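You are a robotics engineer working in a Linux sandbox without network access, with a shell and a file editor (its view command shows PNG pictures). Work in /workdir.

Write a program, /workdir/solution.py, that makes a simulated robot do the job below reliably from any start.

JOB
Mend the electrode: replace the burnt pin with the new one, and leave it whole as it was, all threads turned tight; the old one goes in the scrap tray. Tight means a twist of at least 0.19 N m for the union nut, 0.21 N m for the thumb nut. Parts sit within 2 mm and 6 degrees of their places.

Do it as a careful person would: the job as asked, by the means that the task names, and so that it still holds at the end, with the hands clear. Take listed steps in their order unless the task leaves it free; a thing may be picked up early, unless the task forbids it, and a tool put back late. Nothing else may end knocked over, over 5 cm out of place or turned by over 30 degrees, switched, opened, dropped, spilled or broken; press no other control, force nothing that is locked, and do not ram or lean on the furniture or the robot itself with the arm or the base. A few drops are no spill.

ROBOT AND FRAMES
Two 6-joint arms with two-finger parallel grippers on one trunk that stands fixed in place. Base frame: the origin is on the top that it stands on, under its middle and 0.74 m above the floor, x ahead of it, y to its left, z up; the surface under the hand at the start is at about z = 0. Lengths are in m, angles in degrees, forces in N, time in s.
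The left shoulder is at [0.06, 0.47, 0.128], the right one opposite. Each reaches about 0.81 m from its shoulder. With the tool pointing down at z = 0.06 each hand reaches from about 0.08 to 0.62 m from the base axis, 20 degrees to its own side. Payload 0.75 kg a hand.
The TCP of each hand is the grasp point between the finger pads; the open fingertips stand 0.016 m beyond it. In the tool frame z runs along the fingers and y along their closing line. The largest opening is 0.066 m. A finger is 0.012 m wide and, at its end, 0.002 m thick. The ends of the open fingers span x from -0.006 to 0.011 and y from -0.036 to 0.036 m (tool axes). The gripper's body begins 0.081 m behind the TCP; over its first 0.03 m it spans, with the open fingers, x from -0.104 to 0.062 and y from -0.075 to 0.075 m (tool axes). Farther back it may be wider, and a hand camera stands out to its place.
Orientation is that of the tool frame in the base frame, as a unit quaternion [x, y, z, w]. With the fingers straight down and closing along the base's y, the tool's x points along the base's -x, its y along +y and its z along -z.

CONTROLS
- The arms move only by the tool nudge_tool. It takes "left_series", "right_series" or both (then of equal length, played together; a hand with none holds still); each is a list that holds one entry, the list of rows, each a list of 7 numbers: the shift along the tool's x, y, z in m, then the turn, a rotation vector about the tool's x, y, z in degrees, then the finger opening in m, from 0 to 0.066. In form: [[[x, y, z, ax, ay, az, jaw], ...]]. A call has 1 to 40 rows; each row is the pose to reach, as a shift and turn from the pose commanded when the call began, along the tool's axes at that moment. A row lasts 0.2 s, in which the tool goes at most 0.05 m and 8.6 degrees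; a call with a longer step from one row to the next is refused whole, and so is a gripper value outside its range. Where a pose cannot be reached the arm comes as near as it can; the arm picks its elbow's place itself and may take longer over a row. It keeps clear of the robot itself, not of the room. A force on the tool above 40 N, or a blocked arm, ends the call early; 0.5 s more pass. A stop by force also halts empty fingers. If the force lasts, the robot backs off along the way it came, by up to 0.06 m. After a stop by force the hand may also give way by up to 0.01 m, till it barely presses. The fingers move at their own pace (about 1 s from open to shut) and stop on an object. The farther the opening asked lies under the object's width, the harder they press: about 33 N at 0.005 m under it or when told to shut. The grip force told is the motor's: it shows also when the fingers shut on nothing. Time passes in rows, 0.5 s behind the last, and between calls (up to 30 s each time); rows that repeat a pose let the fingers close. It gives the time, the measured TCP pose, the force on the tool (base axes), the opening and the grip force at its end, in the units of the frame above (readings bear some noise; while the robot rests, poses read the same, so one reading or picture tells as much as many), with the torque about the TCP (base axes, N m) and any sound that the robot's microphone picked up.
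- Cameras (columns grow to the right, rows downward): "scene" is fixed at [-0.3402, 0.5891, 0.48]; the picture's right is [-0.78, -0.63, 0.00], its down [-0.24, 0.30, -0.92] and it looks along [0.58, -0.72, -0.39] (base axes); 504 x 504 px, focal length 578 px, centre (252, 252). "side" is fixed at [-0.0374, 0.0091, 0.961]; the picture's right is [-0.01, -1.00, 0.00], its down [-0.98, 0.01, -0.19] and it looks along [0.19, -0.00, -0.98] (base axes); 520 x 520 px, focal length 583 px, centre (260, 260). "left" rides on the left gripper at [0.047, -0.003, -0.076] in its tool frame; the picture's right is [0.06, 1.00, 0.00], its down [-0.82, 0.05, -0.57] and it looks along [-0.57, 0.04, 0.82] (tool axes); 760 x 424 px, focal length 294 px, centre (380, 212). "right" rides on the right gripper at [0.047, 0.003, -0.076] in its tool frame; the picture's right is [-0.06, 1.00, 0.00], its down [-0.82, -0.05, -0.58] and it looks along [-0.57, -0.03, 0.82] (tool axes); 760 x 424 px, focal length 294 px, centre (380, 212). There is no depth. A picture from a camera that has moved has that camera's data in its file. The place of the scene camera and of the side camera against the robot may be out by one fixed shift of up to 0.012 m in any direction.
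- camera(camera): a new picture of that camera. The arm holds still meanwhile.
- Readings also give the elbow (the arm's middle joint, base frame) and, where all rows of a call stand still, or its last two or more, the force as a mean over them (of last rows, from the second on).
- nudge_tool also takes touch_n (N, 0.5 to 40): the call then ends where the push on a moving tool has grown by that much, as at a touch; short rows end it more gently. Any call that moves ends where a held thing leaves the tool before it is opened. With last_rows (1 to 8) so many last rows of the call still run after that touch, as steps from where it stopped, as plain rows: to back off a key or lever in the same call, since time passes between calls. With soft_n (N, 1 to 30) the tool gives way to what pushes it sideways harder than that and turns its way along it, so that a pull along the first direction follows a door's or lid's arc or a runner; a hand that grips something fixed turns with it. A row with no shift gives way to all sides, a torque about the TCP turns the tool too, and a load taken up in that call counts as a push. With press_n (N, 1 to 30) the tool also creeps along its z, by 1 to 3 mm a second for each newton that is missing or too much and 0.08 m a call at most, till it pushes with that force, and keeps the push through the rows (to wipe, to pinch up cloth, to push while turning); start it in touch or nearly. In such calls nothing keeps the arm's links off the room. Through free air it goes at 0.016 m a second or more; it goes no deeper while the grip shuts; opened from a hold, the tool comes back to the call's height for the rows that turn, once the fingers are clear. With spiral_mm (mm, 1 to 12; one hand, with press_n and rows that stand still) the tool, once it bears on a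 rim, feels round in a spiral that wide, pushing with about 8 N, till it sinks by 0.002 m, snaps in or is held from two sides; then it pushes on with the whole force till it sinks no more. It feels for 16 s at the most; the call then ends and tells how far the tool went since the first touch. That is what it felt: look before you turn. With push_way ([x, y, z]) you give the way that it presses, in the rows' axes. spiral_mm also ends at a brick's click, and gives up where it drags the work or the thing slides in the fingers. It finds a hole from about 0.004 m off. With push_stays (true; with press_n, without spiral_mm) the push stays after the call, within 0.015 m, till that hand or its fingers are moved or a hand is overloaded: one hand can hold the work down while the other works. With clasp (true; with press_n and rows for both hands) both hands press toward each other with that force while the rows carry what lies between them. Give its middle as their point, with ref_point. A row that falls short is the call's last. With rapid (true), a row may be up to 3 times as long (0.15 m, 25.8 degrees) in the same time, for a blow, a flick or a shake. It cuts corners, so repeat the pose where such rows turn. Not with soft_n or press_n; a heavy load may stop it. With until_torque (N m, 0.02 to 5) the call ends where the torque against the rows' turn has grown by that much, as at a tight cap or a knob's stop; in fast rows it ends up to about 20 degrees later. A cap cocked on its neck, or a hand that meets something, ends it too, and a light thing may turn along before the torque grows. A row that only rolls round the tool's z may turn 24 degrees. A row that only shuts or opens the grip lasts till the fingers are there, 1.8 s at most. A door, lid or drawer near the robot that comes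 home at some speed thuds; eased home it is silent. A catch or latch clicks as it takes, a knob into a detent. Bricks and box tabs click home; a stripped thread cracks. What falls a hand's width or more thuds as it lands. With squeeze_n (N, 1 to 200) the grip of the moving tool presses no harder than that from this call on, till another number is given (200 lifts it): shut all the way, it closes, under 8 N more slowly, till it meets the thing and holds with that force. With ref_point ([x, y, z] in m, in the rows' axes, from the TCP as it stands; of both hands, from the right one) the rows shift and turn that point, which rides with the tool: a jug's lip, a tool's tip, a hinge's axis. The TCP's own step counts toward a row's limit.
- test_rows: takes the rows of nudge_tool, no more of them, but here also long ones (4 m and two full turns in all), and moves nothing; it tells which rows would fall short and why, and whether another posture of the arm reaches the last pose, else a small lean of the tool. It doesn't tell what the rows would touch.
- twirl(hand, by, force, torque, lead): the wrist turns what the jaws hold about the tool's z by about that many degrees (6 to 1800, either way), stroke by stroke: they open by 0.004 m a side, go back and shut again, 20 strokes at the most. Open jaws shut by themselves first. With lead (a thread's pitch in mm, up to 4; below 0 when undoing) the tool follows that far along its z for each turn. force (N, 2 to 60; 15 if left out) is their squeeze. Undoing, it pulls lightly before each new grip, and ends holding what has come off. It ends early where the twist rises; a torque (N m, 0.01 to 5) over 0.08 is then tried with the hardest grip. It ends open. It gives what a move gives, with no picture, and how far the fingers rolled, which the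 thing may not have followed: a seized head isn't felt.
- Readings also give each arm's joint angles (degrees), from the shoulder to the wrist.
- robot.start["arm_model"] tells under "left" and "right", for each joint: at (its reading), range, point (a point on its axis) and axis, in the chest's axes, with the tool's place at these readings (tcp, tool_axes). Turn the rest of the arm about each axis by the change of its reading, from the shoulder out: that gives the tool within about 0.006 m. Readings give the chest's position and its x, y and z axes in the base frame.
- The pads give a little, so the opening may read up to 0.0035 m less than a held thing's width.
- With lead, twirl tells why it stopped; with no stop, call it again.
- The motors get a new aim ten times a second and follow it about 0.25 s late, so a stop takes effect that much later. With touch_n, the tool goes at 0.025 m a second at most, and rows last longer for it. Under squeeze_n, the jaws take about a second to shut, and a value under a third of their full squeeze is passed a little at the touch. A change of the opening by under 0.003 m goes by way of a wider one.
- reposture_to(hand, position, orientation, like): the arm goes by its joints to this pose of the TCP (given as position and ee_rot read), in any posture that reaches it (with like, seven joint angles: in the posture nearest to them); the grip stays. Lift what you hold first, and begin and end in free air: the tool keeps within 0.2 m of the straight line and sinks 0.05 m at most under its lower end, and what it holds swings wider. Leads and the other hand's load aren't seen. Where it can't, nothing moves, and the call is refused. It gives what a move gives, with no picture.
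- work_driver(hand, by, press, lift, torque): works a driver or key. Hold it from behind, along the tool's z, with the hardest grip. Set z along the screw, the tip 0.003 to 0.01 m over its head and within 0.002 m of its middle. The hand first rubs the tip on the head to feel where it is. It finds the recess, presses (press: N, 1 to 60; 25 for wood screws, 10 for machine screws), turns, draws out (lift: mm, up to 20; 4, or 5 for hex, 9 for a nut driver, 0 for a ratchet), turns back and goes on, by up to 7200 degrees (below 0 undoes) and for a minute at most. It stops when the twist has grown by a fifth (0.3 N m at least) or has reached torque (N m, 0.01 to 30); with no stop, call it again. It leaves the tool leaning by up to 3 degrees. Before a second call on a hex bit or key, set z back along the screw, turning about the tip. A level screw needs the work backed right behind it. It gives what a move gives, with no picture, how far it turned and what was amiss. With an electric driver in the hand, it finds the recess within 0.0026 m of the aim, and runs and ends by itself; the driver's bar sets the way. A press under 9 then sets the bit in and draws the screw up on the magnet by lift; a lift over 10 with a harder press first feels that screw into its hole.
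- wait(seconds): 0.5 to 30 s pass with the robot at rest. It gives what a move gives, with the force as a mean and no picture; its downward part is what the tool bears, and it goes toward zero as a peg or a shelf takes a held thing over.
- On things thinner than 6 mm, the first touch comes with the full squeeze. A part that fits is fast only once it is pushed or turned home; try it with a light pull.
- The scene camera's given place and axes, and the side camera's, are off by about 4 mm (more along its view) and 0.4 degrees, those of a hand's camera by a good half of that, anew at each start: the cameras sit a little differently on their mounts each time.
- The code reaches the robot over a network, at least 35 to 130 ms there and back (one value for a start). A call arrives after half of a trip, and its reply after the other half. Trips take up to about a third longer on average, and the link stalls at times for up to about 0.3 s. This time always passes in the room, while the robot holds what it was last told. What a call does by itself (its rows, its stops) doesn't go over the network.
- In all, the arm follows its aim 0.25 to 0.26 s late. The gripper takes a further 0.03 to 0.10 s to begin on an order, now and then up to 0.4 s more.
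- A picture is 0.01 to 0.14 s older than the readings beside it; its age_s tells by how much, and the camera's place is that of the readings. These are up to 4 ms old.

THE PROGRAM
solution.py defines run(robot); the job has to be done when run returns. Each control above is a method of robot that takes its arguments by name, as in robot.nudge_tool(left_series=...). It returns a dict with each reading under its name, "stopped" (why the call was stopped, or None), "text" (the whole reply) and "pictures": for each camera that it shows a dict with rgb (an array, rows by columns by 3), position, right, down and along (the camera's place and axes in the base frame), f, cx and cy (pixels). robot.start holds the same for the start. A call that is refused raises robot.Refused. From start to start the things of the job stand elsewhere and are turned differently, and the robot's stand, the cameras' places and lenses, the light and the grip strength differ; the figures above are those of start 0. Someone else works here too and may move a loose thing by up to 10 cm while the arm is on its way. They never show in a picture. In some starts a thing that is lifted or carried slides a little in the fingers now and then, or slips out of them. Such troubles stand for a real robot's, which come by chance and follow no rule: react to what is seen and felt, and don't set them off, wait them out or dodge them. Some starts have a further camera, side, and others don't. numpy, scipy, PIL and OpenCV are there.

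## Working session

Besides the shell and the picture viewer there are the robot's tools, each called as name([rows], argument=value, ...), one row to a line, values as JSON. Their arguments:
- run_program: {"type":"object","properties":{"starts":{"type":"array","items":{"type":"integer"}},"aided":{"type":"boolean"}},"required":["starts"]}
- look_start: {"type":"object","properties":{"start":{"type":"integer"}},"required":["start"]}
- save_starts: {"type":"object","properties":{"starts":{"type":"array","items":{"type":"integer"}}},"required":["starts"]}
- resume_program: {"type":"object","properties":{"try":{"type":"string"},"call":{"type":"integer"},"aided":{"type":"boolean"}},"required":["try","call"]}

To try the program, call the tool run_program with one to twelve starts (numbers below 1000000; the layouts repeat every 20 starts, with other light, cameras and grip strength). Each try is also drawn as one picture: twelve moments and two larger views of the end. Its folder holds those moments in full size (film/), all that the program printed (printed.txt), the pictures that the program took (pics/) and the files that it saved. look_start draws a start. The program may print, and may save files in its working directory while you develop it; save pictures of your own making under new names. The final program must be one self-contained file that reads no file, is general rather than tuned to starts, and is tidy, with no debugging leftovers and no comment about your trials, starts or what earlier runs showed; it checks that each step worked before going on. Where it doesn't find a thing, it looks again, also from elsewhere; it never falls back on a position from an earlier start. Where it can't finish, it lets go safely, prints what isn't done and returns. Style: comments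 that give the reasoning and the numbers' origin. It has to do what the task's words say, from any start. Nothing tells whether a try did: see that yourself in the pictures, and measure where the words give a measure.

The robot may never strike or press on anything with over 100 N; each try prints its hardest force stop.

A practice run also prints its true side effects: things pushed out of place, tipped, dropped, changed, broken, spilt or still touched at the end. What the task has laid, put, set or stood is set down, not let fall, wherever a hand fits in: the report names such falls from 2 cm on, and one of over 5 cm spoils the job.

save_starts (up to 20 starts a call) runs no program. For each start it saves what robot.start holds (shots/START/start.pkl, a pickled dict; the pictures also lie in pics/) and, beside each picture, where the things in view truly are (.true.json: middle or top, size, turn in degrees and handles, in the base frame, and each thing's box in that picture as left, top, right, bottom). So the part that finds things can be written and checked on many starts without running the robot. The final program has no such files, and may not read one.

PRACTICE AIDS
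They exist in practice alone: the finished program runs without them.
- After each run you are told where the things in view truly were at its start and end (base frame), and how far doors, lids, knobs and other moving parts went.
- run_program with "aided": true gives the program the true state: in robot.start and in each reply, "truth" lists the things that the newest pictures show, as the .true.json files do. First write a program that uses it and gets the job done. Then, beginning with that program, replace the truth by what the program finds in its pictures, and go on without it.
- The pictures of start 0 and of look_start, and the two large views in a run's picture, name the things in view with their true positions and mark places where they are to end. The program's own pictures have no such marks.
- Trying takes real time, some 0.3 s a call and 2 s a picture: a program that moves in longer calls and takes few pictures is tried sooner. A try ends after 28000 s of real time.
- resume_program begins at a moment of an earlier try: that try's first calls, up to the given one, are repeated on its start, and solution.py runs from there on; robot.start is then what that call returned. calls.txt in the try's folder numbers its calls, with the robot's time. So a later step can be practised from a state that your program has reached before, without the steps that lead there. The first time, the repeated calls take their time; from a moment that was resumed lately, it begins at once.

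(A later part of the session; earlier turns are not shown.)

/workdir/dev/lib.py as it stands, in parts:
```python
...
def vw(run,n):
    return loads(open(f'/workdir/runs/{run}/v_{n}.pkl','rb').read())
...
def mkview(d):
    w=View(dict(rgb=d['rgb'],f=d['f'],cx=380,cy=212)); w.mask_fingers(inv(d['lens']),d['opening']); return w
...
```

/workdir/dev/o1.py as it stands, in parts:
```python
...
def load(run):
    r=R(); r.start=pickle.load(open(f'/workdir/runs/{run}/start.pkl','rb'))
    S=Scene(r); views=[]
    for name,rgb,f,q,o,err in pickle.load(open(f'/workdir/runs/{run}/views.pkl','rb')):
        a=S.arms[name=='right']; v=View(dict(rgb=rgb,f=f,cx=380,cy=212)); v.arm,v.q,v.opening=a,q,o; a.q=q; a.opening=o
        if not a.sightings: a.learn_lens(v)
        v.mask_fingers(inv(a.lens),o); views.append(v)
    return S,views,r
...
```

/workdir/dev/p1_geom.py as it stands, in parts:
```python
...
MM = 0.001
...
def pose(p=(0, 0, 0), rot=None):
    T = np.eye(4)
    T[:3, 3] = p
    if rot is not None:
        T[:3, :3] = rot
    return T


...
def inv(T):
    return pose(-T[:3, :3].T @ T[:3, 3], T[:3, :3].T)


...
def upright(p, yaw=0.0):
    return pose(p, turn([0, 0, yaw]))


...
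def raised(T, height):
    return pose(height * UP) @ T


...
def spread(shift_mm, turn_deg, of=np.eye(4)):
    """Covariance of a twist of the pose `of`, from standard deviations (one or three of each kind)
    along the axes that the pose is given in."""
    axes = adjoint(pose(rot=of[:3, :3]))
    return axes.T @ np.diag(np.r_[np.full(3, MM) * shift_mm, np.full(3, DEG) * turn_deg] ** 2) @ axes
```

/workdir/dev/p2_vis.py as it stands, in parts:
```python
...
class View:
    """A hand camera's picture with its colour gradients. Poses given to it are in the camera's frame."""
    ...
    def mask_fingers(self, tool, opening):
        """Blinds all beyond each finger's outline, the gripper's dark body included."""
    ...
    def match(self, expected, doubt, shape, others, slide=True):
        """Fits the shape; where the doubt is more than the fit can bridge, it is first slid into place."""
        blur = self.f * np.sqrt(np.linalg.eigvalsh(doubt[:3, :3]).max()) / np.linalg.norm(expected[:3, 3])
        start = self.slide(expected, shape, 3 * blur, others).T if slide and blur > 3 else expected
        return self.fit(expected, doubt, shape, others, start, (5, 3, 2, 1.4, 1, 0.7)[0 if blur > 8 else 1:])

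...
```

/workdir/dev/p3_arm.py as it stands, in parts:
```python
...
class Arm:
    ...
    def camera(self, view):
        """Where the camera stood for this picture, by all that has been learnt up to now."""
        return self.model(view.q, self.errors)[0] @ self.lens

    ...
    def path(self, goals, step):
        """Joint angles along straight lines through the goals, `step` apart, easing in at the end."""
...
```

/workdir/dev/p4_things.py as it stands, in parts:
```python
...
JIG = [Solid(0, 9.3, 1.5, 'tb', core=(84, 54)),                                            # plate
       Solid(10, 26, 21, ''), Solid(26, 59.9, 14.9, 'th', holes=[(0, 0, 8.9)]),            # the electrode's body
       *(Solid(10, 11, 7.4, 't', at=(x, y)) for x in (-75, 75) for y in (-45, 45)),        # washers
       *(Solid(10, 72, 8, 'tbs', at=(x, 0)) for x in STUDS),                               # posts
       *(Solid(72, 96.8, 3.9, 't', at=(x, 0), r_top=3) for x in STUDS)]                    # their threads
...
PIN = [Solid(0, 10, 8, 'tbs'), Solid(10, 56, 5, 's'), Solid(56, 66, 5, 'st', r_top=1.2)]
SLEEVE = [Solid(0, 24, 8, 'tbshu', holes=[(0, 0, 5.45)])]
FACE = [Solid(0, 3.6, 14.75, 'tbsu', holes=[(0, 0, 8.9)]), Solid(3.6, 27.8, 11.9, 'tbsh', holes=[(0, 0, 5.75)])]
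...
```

View /tmp/m.png

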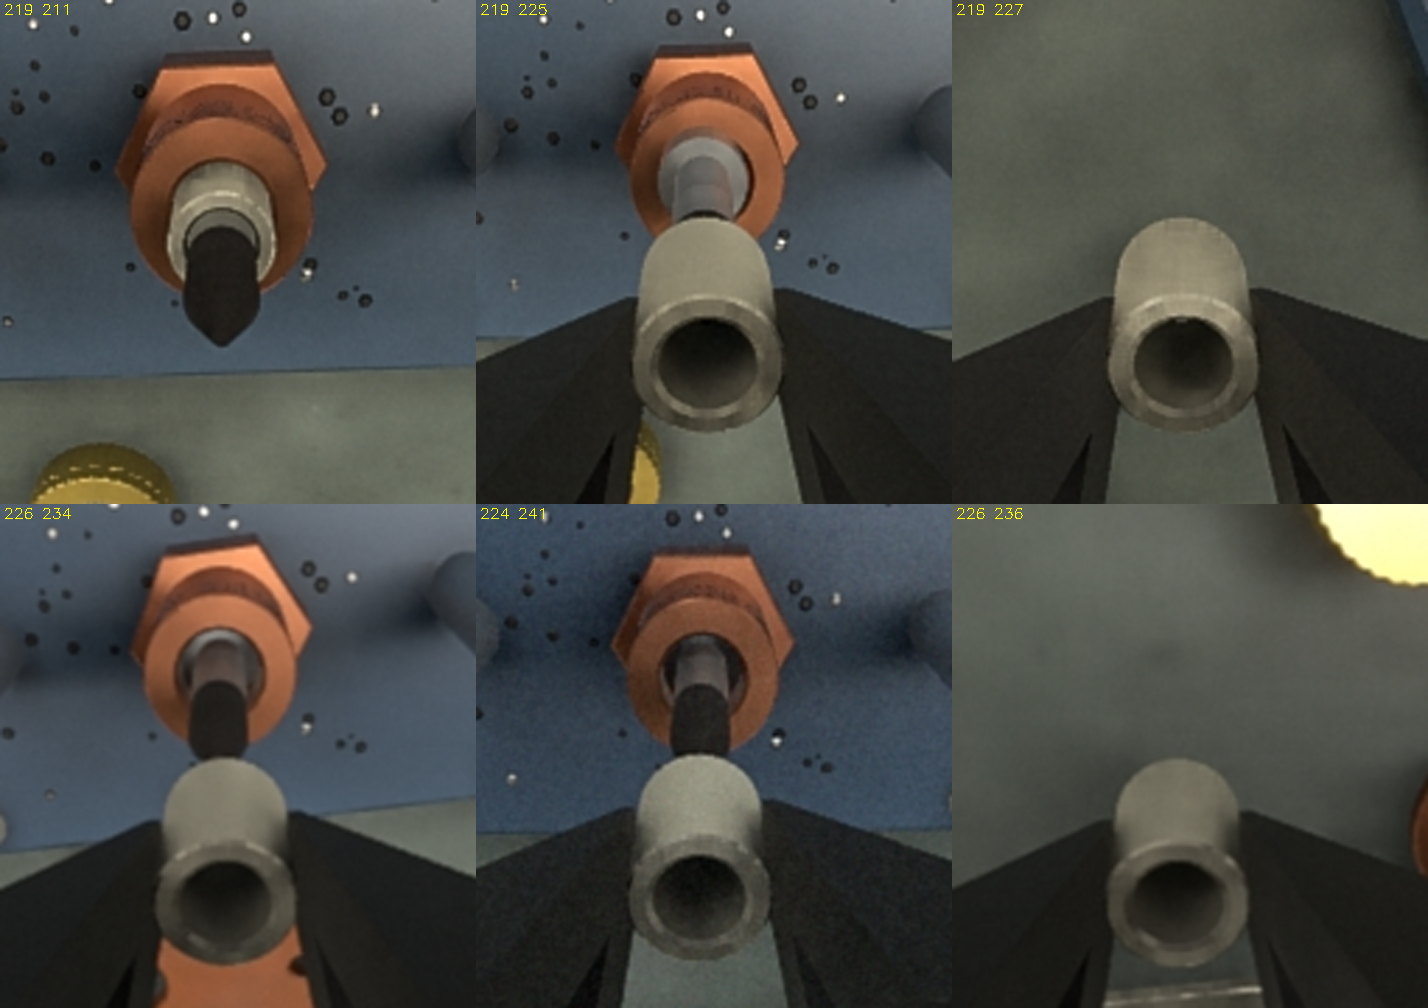

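```bash
cd /workdir && cat dev/p2_vis.py
```

```text
# ---------------------------------------------------------------- shapes and their edges

class Solid:
    """An upright piece of a thing, given in mm: a rectangle `core` (half sizes) rounded by r, so a
    disc where there is no core. `edges` names those that show well in a picture: t(op rim),
    b(ottom rim), s(ide outline of a round piece), h(ole rims on top), u(nderside hole rims)."""

    def __init__(self, z0, z1, r, edges, core=(0, 0), at=(0, 0), holes=(), r_top=None, hollow=False):
        self.z0, self.z1, self.r, self.edges, self.hollow = z0 * MM, z1 * MM, r * MM, edges, hollow
        self.r_top = self.r if r_top is None else r_top * MM
        self.core, self.at = np.array(core) * MM, np.array(at) * MM
        self.holes = [np.array(hole) * MM for hole in holes]

    def moved(self, shift):
        twin = copy.copy(self)
        twin.at, twin.z0, twin.z1 = self.at + shift[:2], self.z0 + shift[2], self.z1 + shift[2]
        return twin

    def radius(self, z):
        return self.r + (self.r_top - self.r) * (z - self.z0) / (self.z1 - self.z0)

    @staticmethod
    def rim(centre, core, r, z, step):
        points, ways = [], []
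        for k, corner in enumerate([(1, 1), (-1, 1), (-1, -1), (1, -1)]):
            count = max(1, round(r * np.pi / 2 / step))
            arc = (k + (np.arange(count) + 0.5) / count) * np.pi / 2
            along = np.arange(step / 2, 2 * core[k % 2], step)
            a = np.r_[arc, np.full(len(along), (k + 1) * np.pi / 2)]
            way = np.c_[-np.sin(a), np.cos(a)]
            points.append(centre + core * corner + r * np.c_[np.cos(a), np.sin(a)]
                          + np.r_[0 * arc, along][:, None] * way)
            ways.append(way)
        points, ways = np.vstack(points), np.vstack(ways)
        return np.c_[points, np.full(len(points), z)], np.c_[ways, np.zeros(len(ways))]

    def edge_points(self, eye, step):
        """Points on the edges, `step` apart, with the edges' directions."""
        if 't' in self.edges:
            yield self.rim(self.at, self.core, self.r_top, self.z1, step)
        if 'b' in self.edges:
            yield self.rim(self.at, self.core, self.r, self.z0, step)
        for kind, z in (('h', self.z1), ('u', self.z0)):
            if kind in self.edges:
                for x, y, r in self.holes:
                    yield self.rim(self.at + [x, y], np.zeros(2), r, z, step)
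        to_eye = eye[:2] - self.at
        if 's' in self.edges and np.hypot(*to_eye) > abs(self.radius(eye[2])):
            count = max(1, int((self.z1 - self.z0) / step))
            for side in (1, -1):
                a = np.arctan2(to_eye[1], to_eye[0]) + side * np.arccos(self.radius(eye[2]) / np.hypot(*to_eye))
                out = np.array([np.cos(a), np.sin(a)])
                foot, top = np.r_[self.at + self.r * out, self.z0], np.r_[self.at + self.r_top * out, self.z1]
                yield line_points(foot, top, count)

    def cloud(self):
        """Points all over the piece, close enough that a finger can't slip between them."""
        levels = np.linspace(self.z0, self.z1, int((self.z1 - self.z0) / 0.012) + 2)
        points = [self.rim(self.at, self.core, self.radius(z), z, 0.004)[0] for z in levels]
        if not self.hollow:
            x, y = np.meshgrid(*(np.linspace(-half, half, int(half / 0.003) + 1) for half in self.core))
            points.append(np.c_[x.ravel(), y.ravel(), np.full(x.size, self.z1)] + [*self.at, 0])
        return np.vstack(points)

    def contains(self, points, grow):
        xy, z = points[..., :2] - self.at, points[..., 2]
        inside = np.linalg.norm(np.maximum(np.abs(xy) - self.core, 0), axis=-1) < self.radius(z) + grow
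        for x, y, r in self.holes:
            inside &= np.linalg.norm(xy - [x, y], axis=-1) > r - grow
        return inside & (z > self.z0 - grow - 1e-6) & (z < self.z1 + grow + 1e-6) & (not self.hollow)

    def hides(self, points, eye, grow):
        """Which lines of sight from the points to the eye pass through this piece."""
        sight = eye - points
        rise = np.where(np.abs(sight[:, 2]) < 1e-9, 1e-9, sight[:, 2])
        ends = (np.array([[self.z0 - grow], [self.z1 + grow]]) - points[:, 2]) / rise
        first, last = np.clip(ends.min(0), 0, 1), np.clip(ends.max(0), 0, 1)
        # The point nearest to the axis is among those tried, so a thin post is not stepped over.
        nearest = ((self.at - points[:, :2]) * sight[:, :2]).sum(1) / ((sight[:, :2] ** 2).sum(1) + 1e-12)
        t = np.c_[np.linspace(first, last, 7).T, np.clip(nearest, first, last)]
        return self.contains(points[:, None] + t[..., None] * sight[:, None], grow).any(1) & (last > first)


def line_points(a, b, count):
    share = (np.arange(count)[:, None] + 0.5) / count
    return a + share * (b - a), np.tile((b - a) / np.linalg.norm(b - a), (count, 1))


class Lines:
    """Straight edges that hide nothing: the outline of the fingers."""

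    def __init__(self, ends):
        self.ends = ends
        self.at, self.z1 = np.zeros(2), 0.0

    def edge_points(self, eye, step):
        for a, b in self.ends:
            yield line_points(a, b, int(np.linalg.norm(b - a) / step) + 1)

    def hides(self, points, eye, grow):
        return np.zeros(len(points), bool)


# Three edges of the finger on the tool's +y side, in mm from the middle of its closed tip's plane
# (x, y, z of both ends), triangulated from pictures at several openings: the far edge of its inner
# face, its tip, and the near edge of its back.
FINGER_EDGES = np.array([[[-2.7, 0.34, 12.0], [-17.77, 4.46, -30.0]],
                         [[-0.35, -0.1, 15.39], [7.15, 0.02, 15.65]],
                         [[9.1, 3.4, 12.0], [15.45, 17.68, -20.0]]]) * MM


def finger_edges(opening):
    return [Lines([(ends + [0, opening / 2, 0]) * [1, side, 1] for ends in FINGER_EDGES for side in (1, -1)])]


# ---------------------------------------------------------------- fitting shapes to a picture

FARTHEST_SLIDE = 48   # px: 9 degrees of the camera's view, more than the hand is ever read wrong


class View:
    """A hand camera's picture with its colour gradients. Poses given to it are in the camera's frame."""

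    def __init__(self, picture):
        self.rgb = np.asarray(picture['rgb'])
        self.f = picture['f']
        self.centre = np.array([picture['cx'], picture['cy']]) - 0.5   # pixel 0 spans 0 to 1
        self.size = np.array(self.rgb.shape[1::-1])
        self.blind = np.zeros(self.rgb.shape[:2], np.uint8)
        smooth = cv2.GaussianBlur(self.rgb.astype(np.float32), (0, 0), 0.8)
        grey = smooth.mean(2, keepdims=True)
        # Hue counts double, since shade changes the brightness but not the hue; dividing by the
        # brightness around makes the gradients the same in any light.
        mixed = grey + 2 * cv2.GaussianBlur(smooth - grey, (0, 0), 0.7)
        gain = 1 / (cv2.GaussianBlur(grey, (0, 0), 2.0)[..., None] + 30) / np.sqrt(3) / 8
        self.gx = cv2.Sobel(mixed, cv2.CV_32F, 1, 0) * gain
        self.gy = cv2.Sobel(mixed, cv2.CV_32F, 0, 1) * gain
        self.slope = np.sqrt((self.gx ** 2 + self.gy ** 2).sum(2))
        self.grey, self.edge_maps = grey[..., 0], None

    def streak(self, foot, top, r):
        """The share of a rod of radius r that is clearly brighter inside than at both of its sides."""
        axis, way = line_points(foot, top, 12)
        across = np.cross(axis, way)
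        across *= r / np.linalg.norm(across, axis=1, keepdims=True)
        at = self.project(axis + np.array([-1.1, 1.1, -0.4, 0, 0.4])[:, None, None] * across).astype(np.float32)
        grey = cv2.remap(self.grey, at[..., 0], at[..., 1], cv2.INTER_LINEAR) + 1
        return (np.clip((grey[2:].max(0) / grey[:2].max(0) - 1.05) / 0.2, 0, 1) * self.shows(axis)).mean()

    def clutter(self, points):
        """The share of edges among the pixels just outside the hull of the points."""
        around = self.outline(points, 14) & ~self.outline(points, 4) & (self.blind == 0)
        return (self.slope[around] > 0.03).mean() if around.any() else 1.0

    def tinted(self, tint):
        """The pixels whose hue lies in the range `tint` (degrees), and that are clearly coloured."""
        hue, saturation, _ = cv2.split(cv2.cvtColor(cv2.blur(self.rgb, (3, 3)) / np.float32(255), cv2.COLOR_RGB2HSV))
        return ((hue - tint[0]) % 360 < tint[1] - tint[0]) & (saturation > 0.38)

    def outline(self, points, grow=0):
        """The pixels inside the hull of the points."""
        mask = np.zeros_like(self.blind)
        points = points[points[:, 2] > 0.01]
        if len(points) > 2:
            hull = cv2.convexHull(np.clip(self.project(points), -3000, 3000).round().astype(np.int32))
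            cv2.fillConvexPoly(mask, hull, 1)
            if grow:
                cv2.polylines(mask, [hull], True, 1, 2 * grow)
        return mask > 0

    def near_edges(self, T, shape, reach):
        """The pixels within `reach` of the shape's edges."""
        mask = np.zeros_like(self.blind)
        u, v = self.project(apply(T, self.visible_edges(T, shape, ())[0])).round().astype(int).T
        mask[v, u] = 1
        return cv2.dilate(mask, np.ones((2 * reach + 1,) * 2)) > 0

    def patches(self, mask, radius, least):
        """The middles of the patches of about that radius (px) that the mask fills by the share `least`."""
        small = cv2.resize((mask & (self.blind == 0)).astype(np.float32), None, fx=0.25, fy=0.25,
                           interpolation=cv2.INTER_AREA)
        filled = cv2.GaussianBlur(small, (0, 0), radius / 6, borderType=cv2.BORDER_CONSTANT)
        side = int(radius / 4) * 2 + 3
        v, u = np.nonzero((filled == cv2.dilate(filled, np.ones((side, side)))) & (filled > least))
        return (np.c_[u, v] * 4 + 1.5)[np.argsort(-filled[v, u])]

    def project(self, points):
        return self.centre + self.f * points[..., :2] / np.maximum(points[..., 2:], 1e-4)

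    def shows(self, points):
        """Which points lie in the picture and not behind the fingers."""
        uv = self.project(points)
        ok = (points[..., 2] > 0.02) & (uv > 2).all(-1) & (uv < self.size - 3).all(-1)
        u, v = np.round(uv[ok]).astype(int).T
        ok[ok] = self.blind[v, u] == 0
        return ok

    def mask_fingers(self, tool, opening):
        """Blinds all beyond each finger's outline, the gripper's dark body included."""
        for side in (1, -1):
            inner, tip, back = (FINGER_EDGES + [0, opening / 2, 0]) * [1, side, 1]
            outline = self.project(apply(tool, np.array(
                [inner[0] + 1.6 * (inner[1] - inner[0]), inner[0], tip[0] - [MM, 0, 0], tip[1] + [MM, 0, 0],
                 back[0], back[1]])))
            outward = np.sign(outline[-1, 0] - outline[3, 0]) * 2000
            corners = np.vstack([outline, outline[-1] + [outward, -0.06 * abs(outward)],
                                 outline[0] + [outward, 500], outline[0] + [0, 500]])
            cv2.fillPoly(self.blind, [np.round(corners).astype(np.int32)], 1)
        self.blind = cv2.dilate(self.blind, np.ones((7, 7), np.uint8))

    def visible_edges(self, T, shape, others):
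        """Points about 3 px apart on the edges of `shape` that nothing in `others` (shape, pose) hides."""
        eye = inv(T)[:3, 3]
        found = [edge for solid in shape for edge in solid.edge_points(
            eye, 3 * np.linalg.norm(eye - [*solid.at, solid.z1]) / self.f)]
        points, ways = (np.vstack(column) for column in zip(*found))
        ok = self.shows(apply(T, points))
        for solids, back, grow in [(shape, np.eye(4), -0.15 * MM)] + [
                (solids, inv(at) @ T, 0.3 * MM) for solids, at in others]:
            for solid in solids:
                ok[ok] = ~solid.hides(apply(back, points[ok]), apply(back, eye), grow)
        return points[ok], ways[ok]

    def linearise(self, T, points, ways):
        """Each point's pixel, the edge's normal there, and how a twist of the thing moves it along that."""
        seen = apply(T, points)
        uv = self.project(seen)
        along = self.project(seen + 1e-4 * ways @ T[:3, :3].T) - uv
        normal = along[:, ::-1] * [1, -1] / (np.linalg.norm(along, axis=1, keepdims=True) + 1e-12)
        rate = self.f / seen[:, 2:] * np.c_[normal, -(normal * seen[:, :2]).sum(1) / seen[:, 2]] @ T[:3, :3]
        return uv, normal, np.c_[rate, np.cross(points, rate)]

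    def edges_near(self, uv, normal, reach):
        """Where along each normal the picture has an edge running the right way, and how clear it is."""
        offsets = np.arange(-reach, reach + 0.01, 0.5)
        at = (uv[:, None] + offsets[None, :, None] * normal[:, None]).astype(np.float32)
        gx, gy = (cv2.remap(g, at[..., 0], at[..., 1], cv2.INTER_CUBIC) for g in (self.gx, self.gy))
        nx, ny = normal[:, 0, None, None], normal[:, 1, None, None]
        across, along = np.linalg.norm(gx * nx + gy * ny, axis=2), np.linalg.norm(gy * nx - gx * ny, axis=2)
        before, here, after = across[:, :-2], across[:, 1:-1], across[:, 2:]
        peak = (here > before) & (here >= after) & (here > 1.8 * along[:, 1:-1])
        where = offsets[1:-1] + peak * 0.25 * (after - before) / np.maximum(2 * here - before - after, 1e-9)
        # Grain and the bench's mottling stay under about 0.012; from 0.05 on an edge is beyond doubt.
        return where, peak * np.clip((here - 0.012) / 0.04, 0, 1) * 1.5 * np.sqrt(here / (here + 0.1))

    def fit(self, expected, doubt, shape, others, start, scales):
        """Draws the shape onto the edges near it, with a reach that shrinks through `scales` (px).
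        `doubt` is the covariance of its twist from `expected`."""
        T, prior = start, np.linalg.inv(doubt)
        for scale in scales:
            points, ways = self.visible_edges(T, shape, others)
            if len(points) < 12:
                return Fit(T)
            uv, normal, J = self.linearise(T, points, ways)
            where, clear = self.edges_near(uv, normal, int(3 * scale + 1))
            pull, x = prior @ untwist(inv(expected) @ T), np.zeros(6)
            for _ in range(5):
                vote = clear * np.exp(-0.5 * ((where - (J @ x)[:, None]) / scale) ** 2)
                goal = (vote * where).sum(1) / (vote.sum(1) + 1e-9)
                hit = vote.sum(1) / (vote.sum(1) + 0.15)
                weight = hit / (6 * scale ** 2)   # neighbours err alike: six points count as one
                information = J.T @ (weight[:, None] * J)
                x = np.linalg.solve(information + prior, J.T @ (weight * goal) - pull)
            T = T @ twist(x)
        return Fit(T, hit.mean(), len(points), information, J.T @ (weight * (goal - J @ x)))

    def slide(self, T, shape, reach, others=()):
        """Slides the shape's outline over the picture by up to `reach` px, to where most of it lies on
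        edges. The pose is turned about the camera to match."""
        points, ways = self.visible_edges(T, shape, others)
        if len(points) < 12:
            return Fit(T)
        uv, normal, _ = self.linearise(T, points, ways)
        if self.edge_maps is None:
            self.edge_maps = []
            for a in np.arange(8) * np.pi / 8:
                across = np.linalg.norm(self.gx * np.cos(a) + self.gy * np.sin(a), axis=2)
                along = np.linalg.norm(self.gy * np.cos(a) - self.gx * np.sin(a), axis=2)
                clear = np.clip((across - 1.5 * along - 0.01) / 0.04, 0, 1).astype(np.float32) * (self.blind == 0)
                clear = cv2.GaussianBlur(cv2.dilate(clear, np.ones((3, 3))), (0, 0), 1.2)
                self.edge_maps.append(np.pad(clear, FARTHEST_SLIDE))
        reach = int(min(reach, FARTHEST_SLIDE))
        bins = np.round(np.arctan2(normal[:, 1], normal[:, 0]) / np.pi * 8).astype(int) % 8
        score = sum(self.edge_maps[k][v - reach:v + reach + 1, u - reach:u + reach + 1]
                    for (u, v), k in zip(np.round(uv).astype(int) + FARTHEST_SLIDE, bins))
        shift = np.array(np.unravel_index(score.argmax(), score.shape))[::-1] - reach
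        was, now = self.ray(uv.mean(0)), self.ray(uv.mean(0) + shift)
        return Fit(pose(rot=turn(np.cross(was, now))) @ T, score.max() / len(points), len(points))

    def match(self, expected, doubt, shape, others, slide=True):
        """Fits the shape; where the doubt is more than the fit can bridge, it is first slid into place."""
        blur = self.f * np.sqrt(np.linalg.eigvalsh(doubt[:3, :3]).max()) / np.linalg.norm(expected[:3, 3])
        start = self.slide(expected, shape, 3 * blur, others).T if slide and blur > 3 else expected
        return self.fit(expected, doubt, shape, others, start, (5, 3, 2, 1.4, 1, 0.7)[0 if blur > 8 else 1:])

    def ray(self, uv):
        way = np.r_[(np.array(uv) - self.centre) / self.f, 1]
        return way / np.linalg.norm(way)


class Fit:
    """A fitted pose, the share of the model's edge points that found an edge, their count, and what
    the picture alone says of the pose (information and pull on its twist)."""

    def __init__(self, T, share=0.0, count=0, information=np.zeros((6, 6)), pull=np.zeros(6)):
        self.T, self.share, self.count, self.information, self.pull = T, share, count, information, pull

    @property
    def score(self):
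        """Of two poses, the better one explains more edges without asking for some that aren't there."""
        return self.count * (self.share - 0.45)
```

```bash
cd /workdir && grep -h "seated" runs/04[3]_*/dev.txt runs/034_*/dev.txt | cut -d' ' -f3-8 | awk '{k=$1" "$2" "$5" "$6; n[k]++; if(!(k in lo)||$3<lo[k])lo[k]=$3; if($3>hi[k])hi[k]=$3} END{for(k in n)print k,n[k],lo[k],hi[k]}'; grep -h "seated" runs/043_*/dev.txt | grep "burnt" | cut -c1-150; grep -h "seated False" runs/0[1-4]*/dev.txt | cut -c1-160 | head -30
```

```text
seated True new pin 12 0.63 0.81
seated True burnt pin 12 0.60 0.79
seated True electrode face 24 0.61 0.85
seated True thumb nut 22 0.79 0.84
seated True sleeve at 24 0.80 0.88
seated True union nut 12 0.78 0.83
seated True spatter guard 12 0.82 0.85
207 504s seated True 0.72 75 burnt pin at [150.    0.2  73.5] tilt 0.6 err [0.  0.2 0.5] true tilt 0 yaw -93.0
180 452s seated True 0.79 75 burnt pin at [150.2  -0.   73.1] tilt 0.7 err [ 0.2 -0.   0.1] true tilt 0 yaw -90.0
203 494s seated True 0.74 81 burnt pin at [101.4   0.4  72.9] tilt 2.4 err [ 1.4  0.4 -0.1] true tilt 0 yaw 91.0
191 469s seated True 0.72 78 burnt pin at [149.9  -0.4  73.7] tilt 0.3 err [-0.1 -0.4  0.7] true tilt 0 yaw -90.0
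195 475s seated True 0.70 77 burnt pin at [149.9  -0.3  73.5] tilt 0.6 err [-0.1 -0.3  0.5] true tilt 0 yaw -90.0
185 482s seated True 0.76 81 burnt pin at [150.8   0.2  73.6] tilt 1.2 err [0.8 0.2 0.6] true tilt 0 yaw 89.0
254 608s seated False 0.85 74 sleeve at [149.4  -0.2  64. ] tilt 1.6 err [-0.6 -0.2  2. ] true tilt 0 yaw -91.0
450 1089s seated False 0.80 130 thumb nut at [149.4  58.1  92.7] tilt 1.9 err [-0.6  0.1  1.7] true tilt 0 yaw 171.0
514 1278s seated False 0.80 130 thumb nut at [149.6  58.3  92.6] tilt 1.6 err [-0.4  0.3  1.6] true tilt 0 yaw 80.0
586 1483s seated False 0.81 130 thumb nut at [149.4  58.3  93. ] tilt 1.9 err [-0.6  0.3  2. ] true tilt 0 yaw -19.0
660 1688s seated False 0.82 130 thumb nut at [149.4  58.1  92.9] tilt 1.5 err [-0.6  0.1  1.9] true tilt 0 yaw -177.0
192 474s seated False 0.47 54 sleeve at [99.7  0.1 62.4] tilt 0.4 err [-0.3  0.1  0.4] true tilt 0 yaw 83.0
1246 4254s seated False 0.34 109 new pin at [149.5   0.   74. ] tilt 0.5 err [-97.5  14.   67. ] true tilt 94 yaw -95.0
```

```bash
cd /workdir && cat > /tmp/h.py <<'EOF'
import sys,json,re; sys.path.insert(0,'/workdir/dev')
from lib import *
np.set_printoptions(precision=2)
def heights(view,camera,jigT,shape,seat,others,label):
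    out=[]
    for h in (0,6,12,18,24,30):
        T=raised(jigT@seat,h*MM)
        fit=view.match(inv(camera)@T,spread([0.7,0.7,3],[3,3,1],T),shape,[(s,inv(camera)@P) for s,P in others],False)
        z=((camera@fit.T)-jigT@seat)[2,3]*1000
        out.append(f'{z:5.1f}:{fit.share:.2f}/{fit.score:4.1f}')
    print(label,' '.join(out))
SH={'burnt pin':(PIN,40),'sleeve':(SLEEVE,50),'electrode face':(FACE,60)}
# the failed picture
d=json.load(open('/workdir/runs/044_start219/pics/225_right.json')); rgb=cv2.imread('/workdir/runs/044_start219/pics/225_right.png')[...,::-1].copy()
view=View(dict(rgb=rgb,f=d['f'],cx=d['cx'],cy=d['cy']))
cam=pose(d['position'],np.c_[d['right'],d['down'],d['along']]); jigT=upright([.15,0,0],-np.pi/2)
ref=vw('043_start209',180); view.mask_fingers(inv(ref['lens']),0.015)
fit=view.match(inv(cam)@jigT,spread(12,4),JIG,()); fit=view.match(fit.T,spread(2,1),JIG,()); print('jig',fit.share); cam=jigT@inv(fit.T)
sl=cam@inv(ref['lens'])@ref['in_hand']; f2=view.match(inv(cam)@sl,spread(3,2),SLEEVE,()); sl=cam@f2.T; print('sleeve',f2.share,sl[:3,3]*1000)
heights(view,cam,jigT,PIN,pose([0,0,.04]),[(JIG,jigT),(SLEEVE,sl)],'BAD 219')
for f in sorted(glob.glob('/workdir/runs/04[3]_*/dev.txt')+glob.glob('/workdir/runs/03[46]_*/dev.txt')):
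    run=f.split('/')[-2]
    for l in open(f):
        m=re.match(r'(\d+) \d+s seated (\w+) [\d.]+ \d+ (burnt pin)',l)
        if m:
            d=vw(run,m.group(1)); view=mkview(d); th=dict(d['things'])
            heights(view,d['camera'],th['jig'],PIN,pose([0,0,.04]),[(JIG,th['jig']),(SLEEVE,d['camera']@inv(d['lens'])@d['in_hand'])],f'{run[-8:]} {m.group(2)}')
EOF
python3 /tmp/h.py
```

```text
jig 0.6893555167369381
sleeve 0.7821938222137993 [145.65  -0.47 121.12]
BAD 219  -0.3:0.60/10.7   9.2:0.67/14.6  14.5:0.76/24.2  18.1:0.79/29.5  23.6:0.57/ 9.7  31.6:0.30/-9.7
_start41 True  -0.6:0.67/17.6   4.7:0.65/16.9   8.2:0.64/17.9  16.3:0.64/16.6  20.6:0.61/14.0  27.6:0.46/ 1.1
_start42 True   0.2:0.71/20.0   4.4:0.68/19.5  10.8:0.63/18.0  16.4:0.58/12.3  19.6:0.57/12.1  28.5:0.42/-2.6
_start45 True  -0.2:0.61/12.7   4.3:0.62/15.1  12.2:0.58/12.0  15.4:0.58/12.7  18.8:0.58/14.5  31.4:0.40/-4.6
_start53 True   0.4:0.76/23.7   6.7:0.73/23.7   9.6:0.70/25.2  17.2:0.60/15.3  20.0:0.62/18.2  30.5:0.39/-6.4
_start54 True  -0.4:0.75/22.8   4.5:0.73/25.1  10.7:0.67/21.3  16.6:0.65/19.7  19.5:0.66/23.5  27.5:0.61/16.9
_start57 True  -0.5:0.61/12.4   5.4:0.59/12.0   8.7:0.59/13.2  15.4:0.58/12.0  19.6:0.57/10.7  30.6:0.41/-4.4
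_start48 True  -0.5:0.71/19.7   3.9:0.63/14.8  12.4:0.56/10.2  15.3:0.53/ 7.0  23.2:0.49/ 3.5  31.3:0.31/-14.2
_start52 True  -0.2:0.54/ 7.3   4.5:0.49/ 3.4   7.4:0.52/ 7.3  15.8:0.50/ 4.5  21.1:0.47/ 1.9  29.0:0.40/-5.4
_start55 True   0.5:0.63/13.0   4.8:0.68/18.0  11.7:0.59/13.7  17.4:0.53/ 8.3  20.3:0.58/13.9  27.8:0.45/ 0.4
start206 True   0.5:0.70/19.1   5.0:0.69/19.9  11.2:0.64/18.9  17.0:0.58/12.2  20.8:0.59/14.4  30.7:0.41/-3.8
start209 True   0.2:0.77/24.2   4.3:0.69/20.1   9.6:0.66/21.0  15.7:0.58/12.8  19.2:0.54/ 8.3  29.7:0.46/ 0.5
start212 True  -0.1:0.72/21.7   5.0:0.62/15.2  12.5:0.63/16.5  15.6:0.67/19.7  20.3:0.62/16.1  29.2:0.41/-4.2
start213 True   0.2:0.72/21.1   6.4:0.67/18.9  10.4:0.67/21.1  16.2:0.60/14.4  19.8:0.60/15.5  31.1:0.41/-3.9
start214 True   0.6:0.71/21.1   4.6:0.75/26.4   9.9:0.68/22.5  17.7:0.57/12.3  20.9:0.62/19.5  31.0:0.49/ 3.9
_start45 True   0.6:0.75/24.4   5.4:0.70/22.6  13.2:0.62/17.6  16.2:0.64/20.2  18.7:0.63/20.0  32.5:0.36/-9.2
```

```bash
cd /workdir && for f in runs/03[2-9]_*/dev.txt; do echo "== $f"; grep -E "STAND_UP .*pin|stood .*pin|closed .*pin|hold .*pin" $f | grep -A2 -E "STAND_UP|stood" | grep -v "^--" | cut -c1-190 | head -24; done 2>/dev/null | head -120; python3 - <<'EOF'
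import json,glob,numpy as np
for n in (252,271,310,335,363):
    d=json.load(open(glob.glob(f'/workdir/runs/044_start219/pics/{n}_*.json')[0])); print(n,np.round(d['position'],3),np.round(d['along'],2),np.round(d['right'],2))
EOF
```

```text
== runs/032_start22/dev.txt
41 92s STAND_UP new pin at [ 231.3 -207.5   22.7] tilt 103.5 err [0.3 0.5 1.7] true tilt 90 yaw -135.0
45 103s closed right new pin 9.0 yaw 135 lean 45 belly [ 4.1  0.  11.9]
49 116s hold 0.14 107 belly [-3.1 -1.   4.1] shift [-7.1 -1.  -7.7] turn [ 1.1 23.   1. ] new pin at [ 330.5 -356.5   47.1] tilt 19.5 err [ 6.5 -5.5 -0.9] true tilt 10 yaw 52.0
55 130s stood new pin at [ 328.8 -352.7   35.5] tilt 4.2 err [-0.2 -3.7  2.5] true tilt 0 yaw 85.0
65 150s closed right new pin 9.0 yaw 0 lean 0 belly [ 2.4 -0.   4.8]
68 154s hold 0.39 113 belly [ 2.2 -0.2  4.5] shift [-0.2 -0.2 -0.3] turn [-0.5  0.2  0. ] new pin at [ 330.3 -346.9   47.9] tilt 0.8 err [ 1.3 -0.9  1.9] true tilt 0 yaw 86.0
99 212s STAND_UP new pin at [ 313.3 -383.1    7. ] tilt 92.2 err [ 2.3 -1.1 -0. ] true tilt 94 yaw 172.0
103 222s closed right new pin 9.0 yaw 60 lean 45 belly [ 6.1  0.  13.6]
106 233s hold 0.15 92 belly [ 4.7 -0.1 13.3] shift [-1.5 -0.1 -0.3] turn [ 0.3 -2.2  0.3] new pin at [ 331.  -373.9   44.4] tilt 1.3 err [-0.  -0.9 -0.6] true tilt 1 yaw 46.0
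110 241s stood new pin at [ 334.  -374.2   32.9] tilt 0.4 err [ 1.  -1.2 -0.1] true tilt 0 yaw 45.0
119 260s closed right new pin 8.7 yaw 0 lean 0 belly [3.1 0.  5.4]
122 265s hold 0.12 155 belly [ 3.  -0.2  5.1] shift [-0.1 -0.2 -0.3] turn [-0.4  0.2 -0. ] new pin at [ 332.9 -375.    49.4] tilt 0.5 err [ 0.9 -1.   1.4] true tilt 0 yaw 45.0
== runs/032_start25/dev.txt
44 113s STAND_UP new pin at [ 77.8 124.1   6.5] tilt 93.6 err [-2.2 -0.9 -0.5] true tilt 94 yaw 6.0
50 125s closed left new pin 8.6 yaw -94 lean 5 belly [-9.9  0.  13.3]
53 140s hold 0.43 136 belly [-10.6  -0.3  14.8] shift [-0.7 -0.3  1.5] turn [0.1 2.1 0.4] new pin at [251.9 260.   47.3] tilt 38.6 err [-0.1 -0.   0.3] true tilt 36 yaw 41.0
57 149s stood new pin at [252.3 260.2  31.1] tilt 35.8 err [-19.7  -0.8  24.1] true tilt 94 yaw 97.0
69 176s STAND_UP new pin at [271.  260.7   3.9] tilt 96.4 err [-1.  -0.3 -3.1] true tilt 94 yaw 97.0
73 189s closed left new pin 8.6 yaw 179 lean 35 belly [15.2 -0.   4.9]
76 200s hold 0.49 90 belly [15.2  0.1  6.1] shift [0.  0.1 1.3] turn [-0.   1.7 -0. ] new pin at [220.5 248.7  49. ] tilt 10.4 err [-0.5  0.7 -2. ] true tilt 10 yaw 156.0
79 207s stood new pin at [221.3 247.1  32.4] tilt 11.8 err [-4.7  6.1 -0.6] true tilt 0 yaw 155.0
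91 231s closed left new pin 8.8 yaw 0 lean 0 belly [2.7 0.  5.2]
94 235s hold 0.52 117 belly [2.7 0.2 5. ] shift [-0.1  0.2 -0.2] turn [ 0.1  0.1 -0. ] new pin at [221.9 242.   48.4] tilt 0.1 err [-0.1  1.   0.4] true tilt 0 yaw 155.0
121 287s STAND_UP new pin at [206.5 204.6   5.3] tilt 94.8 err [-1.5  0.6 -1.7] true tilt 94 yaw 164.0
124 300s closed left new pin 8.6 yaw 70 lean 35 belly [15.7  0.   5.1]
127 313s hold 0.51 90 belly [15.2  0.   6.1] shift [-0.5  0.   1.1] turn [-0.1  0.1 -0.1] new pin at [230.5 253.9  47.2] tilt 11.9 err [-0.5  0.9 -1.8] true tilt 11 yaw 20.0
130 319s stood new pin at [229.3 253.4  33.6] tilt 12.0 err [-4.7  6.4  0.6] true tilt 0 yaw 20.0
140 340s closed left new pin 8.8 yaw 0 lean 0 belly [2.8 0.  5.4]
143 344s hold 0.53 118 belly [2.5 0.1 5.4] shift [-0.3  0.1 -0. ] turn [-0.6  0.3  0. ] new pin at [231.8 250.7  49.6] tilt 0.5 err [ 0.8  0.7 -0.4] true tilt 0 yaw 20.0
== runs/032_start32/dev.txt
46 116s STAND_UP new pin at [38.4 91.5  5.4] tilt 94.5 err [ 0.4  1.5 -1.6] true tilt 94 yaw -81.0
52 138s stood new pin at [38.4 91.5  6.4] tilt 94.5 err [ 1.4 -3.5  0.4] true tilt 94 yaw -81.0
65 180s STAND_UP new pin at [37.9 95.5  3.9] tilt 96.1 err [ 0.9  0.5 -2.1] true tilt 94 yaw -81.0
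70 202s stood new pin at [37.9 95.5  7.1] tilt 96.1 err [ 2.9 -3.5  1.1] true tilt 94 yaw -94.0
83 244s STAND_UP new pin at [ 34.6 101.6   7.8] tilt 90.9 err [-0.4  2.6  1.8] true tilt 94 yaw -94.0
88 266s stood new pin at [ 34.6 101.6   7.8] tilt 90.9 err [-0.4  3.6  1.8] true tilt 94 yaw -94.0
101 307s STAND_UP new pin at [ 35.3 100.2   5.1] tilt 93.3 err [ 0.3  2.2 -0.9] true tilt 94 yaw -94.0
106 329s stood new pin at [ 35.3 100.2   6.4] tilt 93.3 err [1.3 0.2 0.4] true tilt 94 yaw 124.0
119 370s STAND_UP new pin at [ 33.2 103.2   8.5] tilt 88.9 err [-0.8  3.2  2.5] true tilt 94 yaw 124.0
125 394s stood new pin at [ 33.2 103.2   8.5] tilt 88.9 err [-0.8  2.2  1.5] true tilt 94 yaw 116.0
138 435s STAND_UP new pin at [ 33.2 103.8   7.5] tilt 91.1 err [-0.8  2.8  0.5] true tilt 94 yaw 116.0
143 456s stood new pin at [ 33.2 103.8   7.5] tilt 91.1 err [-1.8  5.8  0.5] true tilt 94 yaw -95.0
156 499s STAND_UP new pin at [35.7 99.3  3.3] tilt 95.4 err [ 0.7  1.3 -3.7] true tilt 94 yaw -95.0
161 521s stood new pin at [35.7 99.3  6.8] tilt 95.4 err [ 1.7 -1.7 -0.2] true tilt 94 yaw 115.0
176 567s STAND_UP new pin at [ 33.2 103.3   6.8] tilt 92.8 err [-0.8  2.3 -0.2] true tilt 94 yaw 115.0
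181 588s stood new pin at [ 33.2 103.3   6.8] tilt 92.8 err [ 0.2  2.3 -0.2] true tilt 94 yaw 112.0
194 632s STAND_UP new pin at [ 32.7 103.6   6.4] tilt 93.3 err [-0.3  2.6 -0.6] true tilt 94 yaw 112.0
199 654s stood new pin at [ 32.7 103.6   6.4] tilt 93.3 err [-0.3  3.6 -0.6] true tilt 94 yaw 114.0
212 696s STAND_UP new pin at [ 33.4 102.2   6.1] tilt 92.5 err [ 0.4  2.2 -0.9] true tilt 94 yaw 114.0
217 718s stood new pin at [ 33.4 102.2   6.7] tilt 92.5 err [1.4 0.2 0.7] true tilt 94 yaw 112.0
230 760s STAND_UP new pin at [ 31.5 104.6   6. ] tilt 92.4 err [-0.5  2.6 -0. ] true tilt 94 yaw 112.0
235 781s stood new pin at [ 31.5 104.6   6.8] tilt 92.4 err [ 7.5 -1.4  0.8] true tilt 94 yaw 110.0
248 827s STAND_UP new pin at [ 23.1 108.2   6.9] tilt 93.1 err [-0.9  2.2  0.9] true tilt 94 yaw 110.0
254 849s stood new pin at [ 23.1 108.2   6.9] tilt 93.1 err [18.1  1.2  0.9] true tilt 94 yaw -48.0
== runs/032_start33/dev.txt
42 99s STAND_UP new pin at [ 206.6 -179.8   44. ] tilt 22.2 err [ 0.6 -0.8  3. ] true tilt 23 yaw -98.0
49 117s closed right new pin 8.4 yaw -73 lean 20 belly [ 3.1  0.  10.7]
52 125s hold 0.13 156 belly [ 4.4 -0.1 12.4] shift [ 1.2 -0.1  1.8] turn [ 0.2 -0.2  0. ] new pin at [ 100.2 -216.4   46.9] tilt 0.5 err [-0.8  0.6  0.9] true tilt 1 yaw -22.0
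57 135s stood new pin at [ 102.  -212.9   34.1] tilt 0.6 err [0.  1.1 1.1] true tilt 0 yaw -23.0
66 153s closed right new pin 8.8 yaw 0 lean 0 belly [3.1 0.  5.6]
69 157s hold 0.13 154 belly [ 2.7 -0.   5.9] shift [-0.4 -0.   0.3] turn [ 0.   0.2 -0. ] new pin at [ 101.7 -214.2   48. ] tilt 0.2 err [-0.3  0.8  0. ] true tilt 0 yaw -23.0
96 212s STAND_UP new pin at [  68.6 -240.     4.9] tilt 94.1 err [-0.4  2.  -2.1] true tilt 94 yaw -51.0
103 228s closed right new pin 8.8 yaw 38 lean 36 belly [16.2  0.   6.2]
106 241s hold 0.51 97 belly [16.3  0.   6.5] shift [0.  0.  0.3] turn [0.1 3.4 0.2] new pin at [  68.4 -189.6   46.4] tilt 5.2 err [0.4 4.4 1.4] true tilt 9 yaw -132.0
111 250s stood new pin at [  72.5 -186.2   34.7] tilt 7.8 err [-3.5  9.8  1.7] true tilt 0 yaw -132.0
122 274s closed right new pin 8.8 yaw 0 lean 0 belly [ 2.6 -0.   4.6]
125 278s hold 0.27 126 belly [ 2.2 -0.1  3.8] shift [-0.5 -0.1 -0.7] turn [-1.  -0.5  0. ] new pin at [  80.5 -195.5   49.4] tilt 1.1 err [-0.5  1.5  1.4] true tilt 1 yaw -132.0
== runs/033_start32/dev.txt
52 133s STAND_UP new pin at [38.3 91.1  5.9] tilt 94.5 err [ 0.3  1.1 -1.1] true tilt 94 yaw -81.0
74 199s STAND_UP new pin at [35.3 95.6 13.7] tilt 77.6 err [-1.7  4.6  7.7] true tilt 94 yaw -83.0
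92 258s STAND_UP new pin at [36.9 92.8  7.6] tilt 90.4 err [-0.1  1.8  1.6] true tilt 94 yaw -83.0
100 282s closed left new pin 8.6 yaw 0 lean 48 belly [ 3.6  0.  12.4]
104 294s hold 0.40 60 belly [ 4.6 -0.1 14.6] shift [ 1.  -0.1  2.2] turn [-0.3 -0.2 -0.4] new pin at [186.4 225.4  39.3] tilt 1.0 err [ 3.4 -3.6  3.3] true tilt 0 yaw 157.0
109 304s stood new pin at [186.  221.3  36. ] tilt 0.6 err [ 3.  -2.7  3. ] true tilt 0 yaw 157.0
118 324s closed left new pin 8.9 yaw 0 lean 0 belly [2.1 0.  5.8]
121 328s hold 0.53 119 belly [1.9 0.  5.9] shift [-0.2  0.   0. ] turn [-0.3  0.3 -0. ] new pin at [188.7 219.4  48.5] tilt 0.3 err [ 4.7 -2.6  0.5] true tilt 1 yaw 157.0
== runs/034_start41/dev.txt
== runs/034_start42/dev.txt
== runs/034_start45/dev.txt
== runs/034_start53/dev.txt
== runs/034_start54/dev.txt
== runs/034_start57/dev.txt
== runs/036_start43/dev.txt
1174 4092s STAND_UP new pin at [232.2  26.    4.5] tilt 93.1 err [ 0.2 -1.  -2.5] true tilt 94 yaw -154.0
1182 4110s closed left new pin 8.7 yaw -61 lean 15 belly [23.1  0.   8.2]
1185 4124s hold 0.39 107 belly [23.6  0.   8. ] shift [ 0.4  0.  -0.2] turn [-0.   0.5 -0.2] new pin at [332.1 433.2  43.3] tilt 31.5 err [2.1 0.2 0.3] true tilt 32 yaw -112.0
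1190 4134s stood new pin at [335.6 434.1  31.8] tilt 32.0 err [18.6 -9.9 24.8] true tilt 94 yaw -123.0
1202 4160s STAND_UP new pin at [319.7 443.6   4.8] tilt 92.9 err [ 2.7 -0.4 -2.2] true tilt 94 yaw -123.0
1207 4175s closed left new pin 8.9 yaw -31 lean 45 belly [ 4.4 -0.  15. ]
1210 4186s hold 0.13 87 belly [ 3.2 -0.1 14.5] shift [-1.2 -0.1 -0.5] turn [ 0.2 -0.4  0.1] new pin at [341.9 443.2  46.1] tilt 0.2 err [ 1.9  0.2 -1.9] true tilt 1 yaw -112.0
1213 4192s stood new pin at [341.8 442.2  31.9] tilt 0.1 err [ 0.8  1.2 -1.1] true tilt 0 yaw -112.0
1223 4212s closed left new pin 8.8 yaw 0 lean 0 belly [3.8 0.  4.9]
1226 4221s hold 0.13 153 belly [ 1.4  0.5 15.9] shift [-2.4  0.5 11. ] turn [ -0.4 -22.3  -0.1] new pin at [173.4   5.2  87.8] tilt 23.3 err [  4.4   0.2 -10.2] true tilt 23 yaw -101.0
1260 4299s STAND_UP new pin at [247.  -14.2   4.4] tilt 94.5 err [ 0.  -0.2 -2.6] true tilt 94 yaw -95.0
1263 4313s closed right new pin 8.7 yaw 173 lean 23 belly [21.6  0.   5.1]
1267 4333s hold 0.57 101 belly [21.1  0.1  7. ] shift [-0.5  0.1  1.9] turn [ 0. -0.  0.] new pin at [ 103.8 -210.2   50.8] tilt 23.8 err [-1.2  0.8 -1.2] true tilt 23 yaw 2.0
1271 4341s stood new pin at [ 103.1 -211.1   32.7] tilt 23.9 err [ 18.1 -17.1  25.7] true tilt 94 yaw 57.0
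1283 4377s STAND_UP new pin at [  84.1 -193.2    5.3] tilt 94.0 err [-0.9  0.8 -1.7] true tilt 94 yaw 57.0
1286 4393s closed right new pin 8.6 yaw -34 lean 23 belly [22.3  0.   5.8]
1289 4406s hold 0.45 101 belly [21.1  0.   5.5] shift [-1.3  0.  -0.3] turn [-0.   1.3 -0. ] new pin at [ 129.  -221.8   48.2] tilt 22.1 err [-1.  -0.8 -0.8] true tilt 23 yaw 14.0
1292 4413s stood new pin at [ 126.1 -220.8   32.1] tilt 23.6 err [16.1 -8.8 25.1] true tilt 94 yaw 65.0
1304 4446s STAND_UP new pin at [ 108.9 -211.2    5. ] tilt 94.6 err [-1.1  0.8 -2. ] true tilt 94 yaw 65.0
1312 4469s closed right new pin 8.7 yaw -30 lean 37 belly [19.9  0.   2.2]
1315 4481s hold 0.47 104 belly [19.5 -0.   1.8] shift [-0.4 -0.  -0.4] turn [-0.1  0.7 -0.1] new pin at [ 127.6 -223.3   47.8] tilt 10.8 err [-1.4 -0.3 -0.2] true tilt 10 yaw 2.0
1320 4491s stood new pin at [ 129.7 -220.8   33.2] tilt 11.6 err [-6.3  3.2  0.2] true tilt 0 yaw 2.0
1331 4513s closed right new pin 8.7 yaw 0 lean 0 belly [ 3.2 -0.   5. ]
1334 4520s hold 0.23 155 belly [ 3.2 -0.   5. ] shift [0. 0. 0.] turn [0. 0. 0.] new pin at [153.8  -5.9 121. ] tilt 0.2 err [-0.2  1.1 -1. ] true tilt 7 yaw 5.0
== runs/036_start48/dev.txt
== runs/036_start52/dev.txt
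281 730s STAND_UP burnt pin at [ 116.1 -138.1    6.5] tilt 93.3 err [ 1.1 -0.1 -0.5] true tilt 94 yaw -18.0
296 784s STAND_UP burnt pin at [ 115.9 -137.8    6.5] tilt 93.4 err [ 0.9  0.2 -0.5] true tilt 94 yaw -18.0
305 814s STAND_UP burnt pin at [ 117.  -137.9   11.5] tilt 84.9 err [2.  0.1 4.5] true tilt 94 yaw -18.0
320 869s STAND_UP burnt pin at [ 115.9 -137.7    6.3] tilt 93.2 err [ 0.9  0.3 -0.7] true tilt 94 yaw -18.0
330 899s closed left new pin 8.7 yaw 0 lean 0 belly [0.8 0.  6.5]
333 906s hold 0.50 123 belly [1.1 0.1 6.2] shift [ 0.3  0.1 -0.3] turn [ 0.4  0.8 -0. ] new pin at [ 99.3   1.1 106.4] tilt 0.8 err [ 1.3  0.1 -2.6] true tilt 0 yaw 91.0
== runs/036_start55/dev.txt
424 1070s STAND_UP burnt pin at [243.   40.6   5.1] tilt 93.0 err [-0.   0.6 -1.9] true tilt 94 yaw -132.0
427 1085s closed left burnt pin 8.5 yaw -43 lean 23 belly [22.3 -0.   4.6]
430 1100s hold 0.52 112 belly [21.9  0.   5.9] shift [-0.4  0.   1.3] turn [ 0.1 -0.8  0.2] burnt pin at [318.2 330.4  45. ] tilt 24.2 err [-1.8  2.4 -1. ] true tilt 24 yaw -95.0
252 [0.073 0.204 0.159] [-0.08 -0.07 -0.99] [ 0.55 -0.84  0.02]
271 [0.084 0.184 0.151] [ 0.02  0.32 -0.95] [1.   0.04 0.03]
310 [0.054 0.19  0.141] [ 0.15 -0.25 -0.96] [-0.84 -0.54  0.01]
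335 [0.051 0.207 0.135] [ 0.1  -0.17 -0.98] [-0.84 -0.54  0.01]
363 [0.03  0.216 0.136] [ 0.12 -0.19 -0.97] [-0.84 -0.54  0.01]
```

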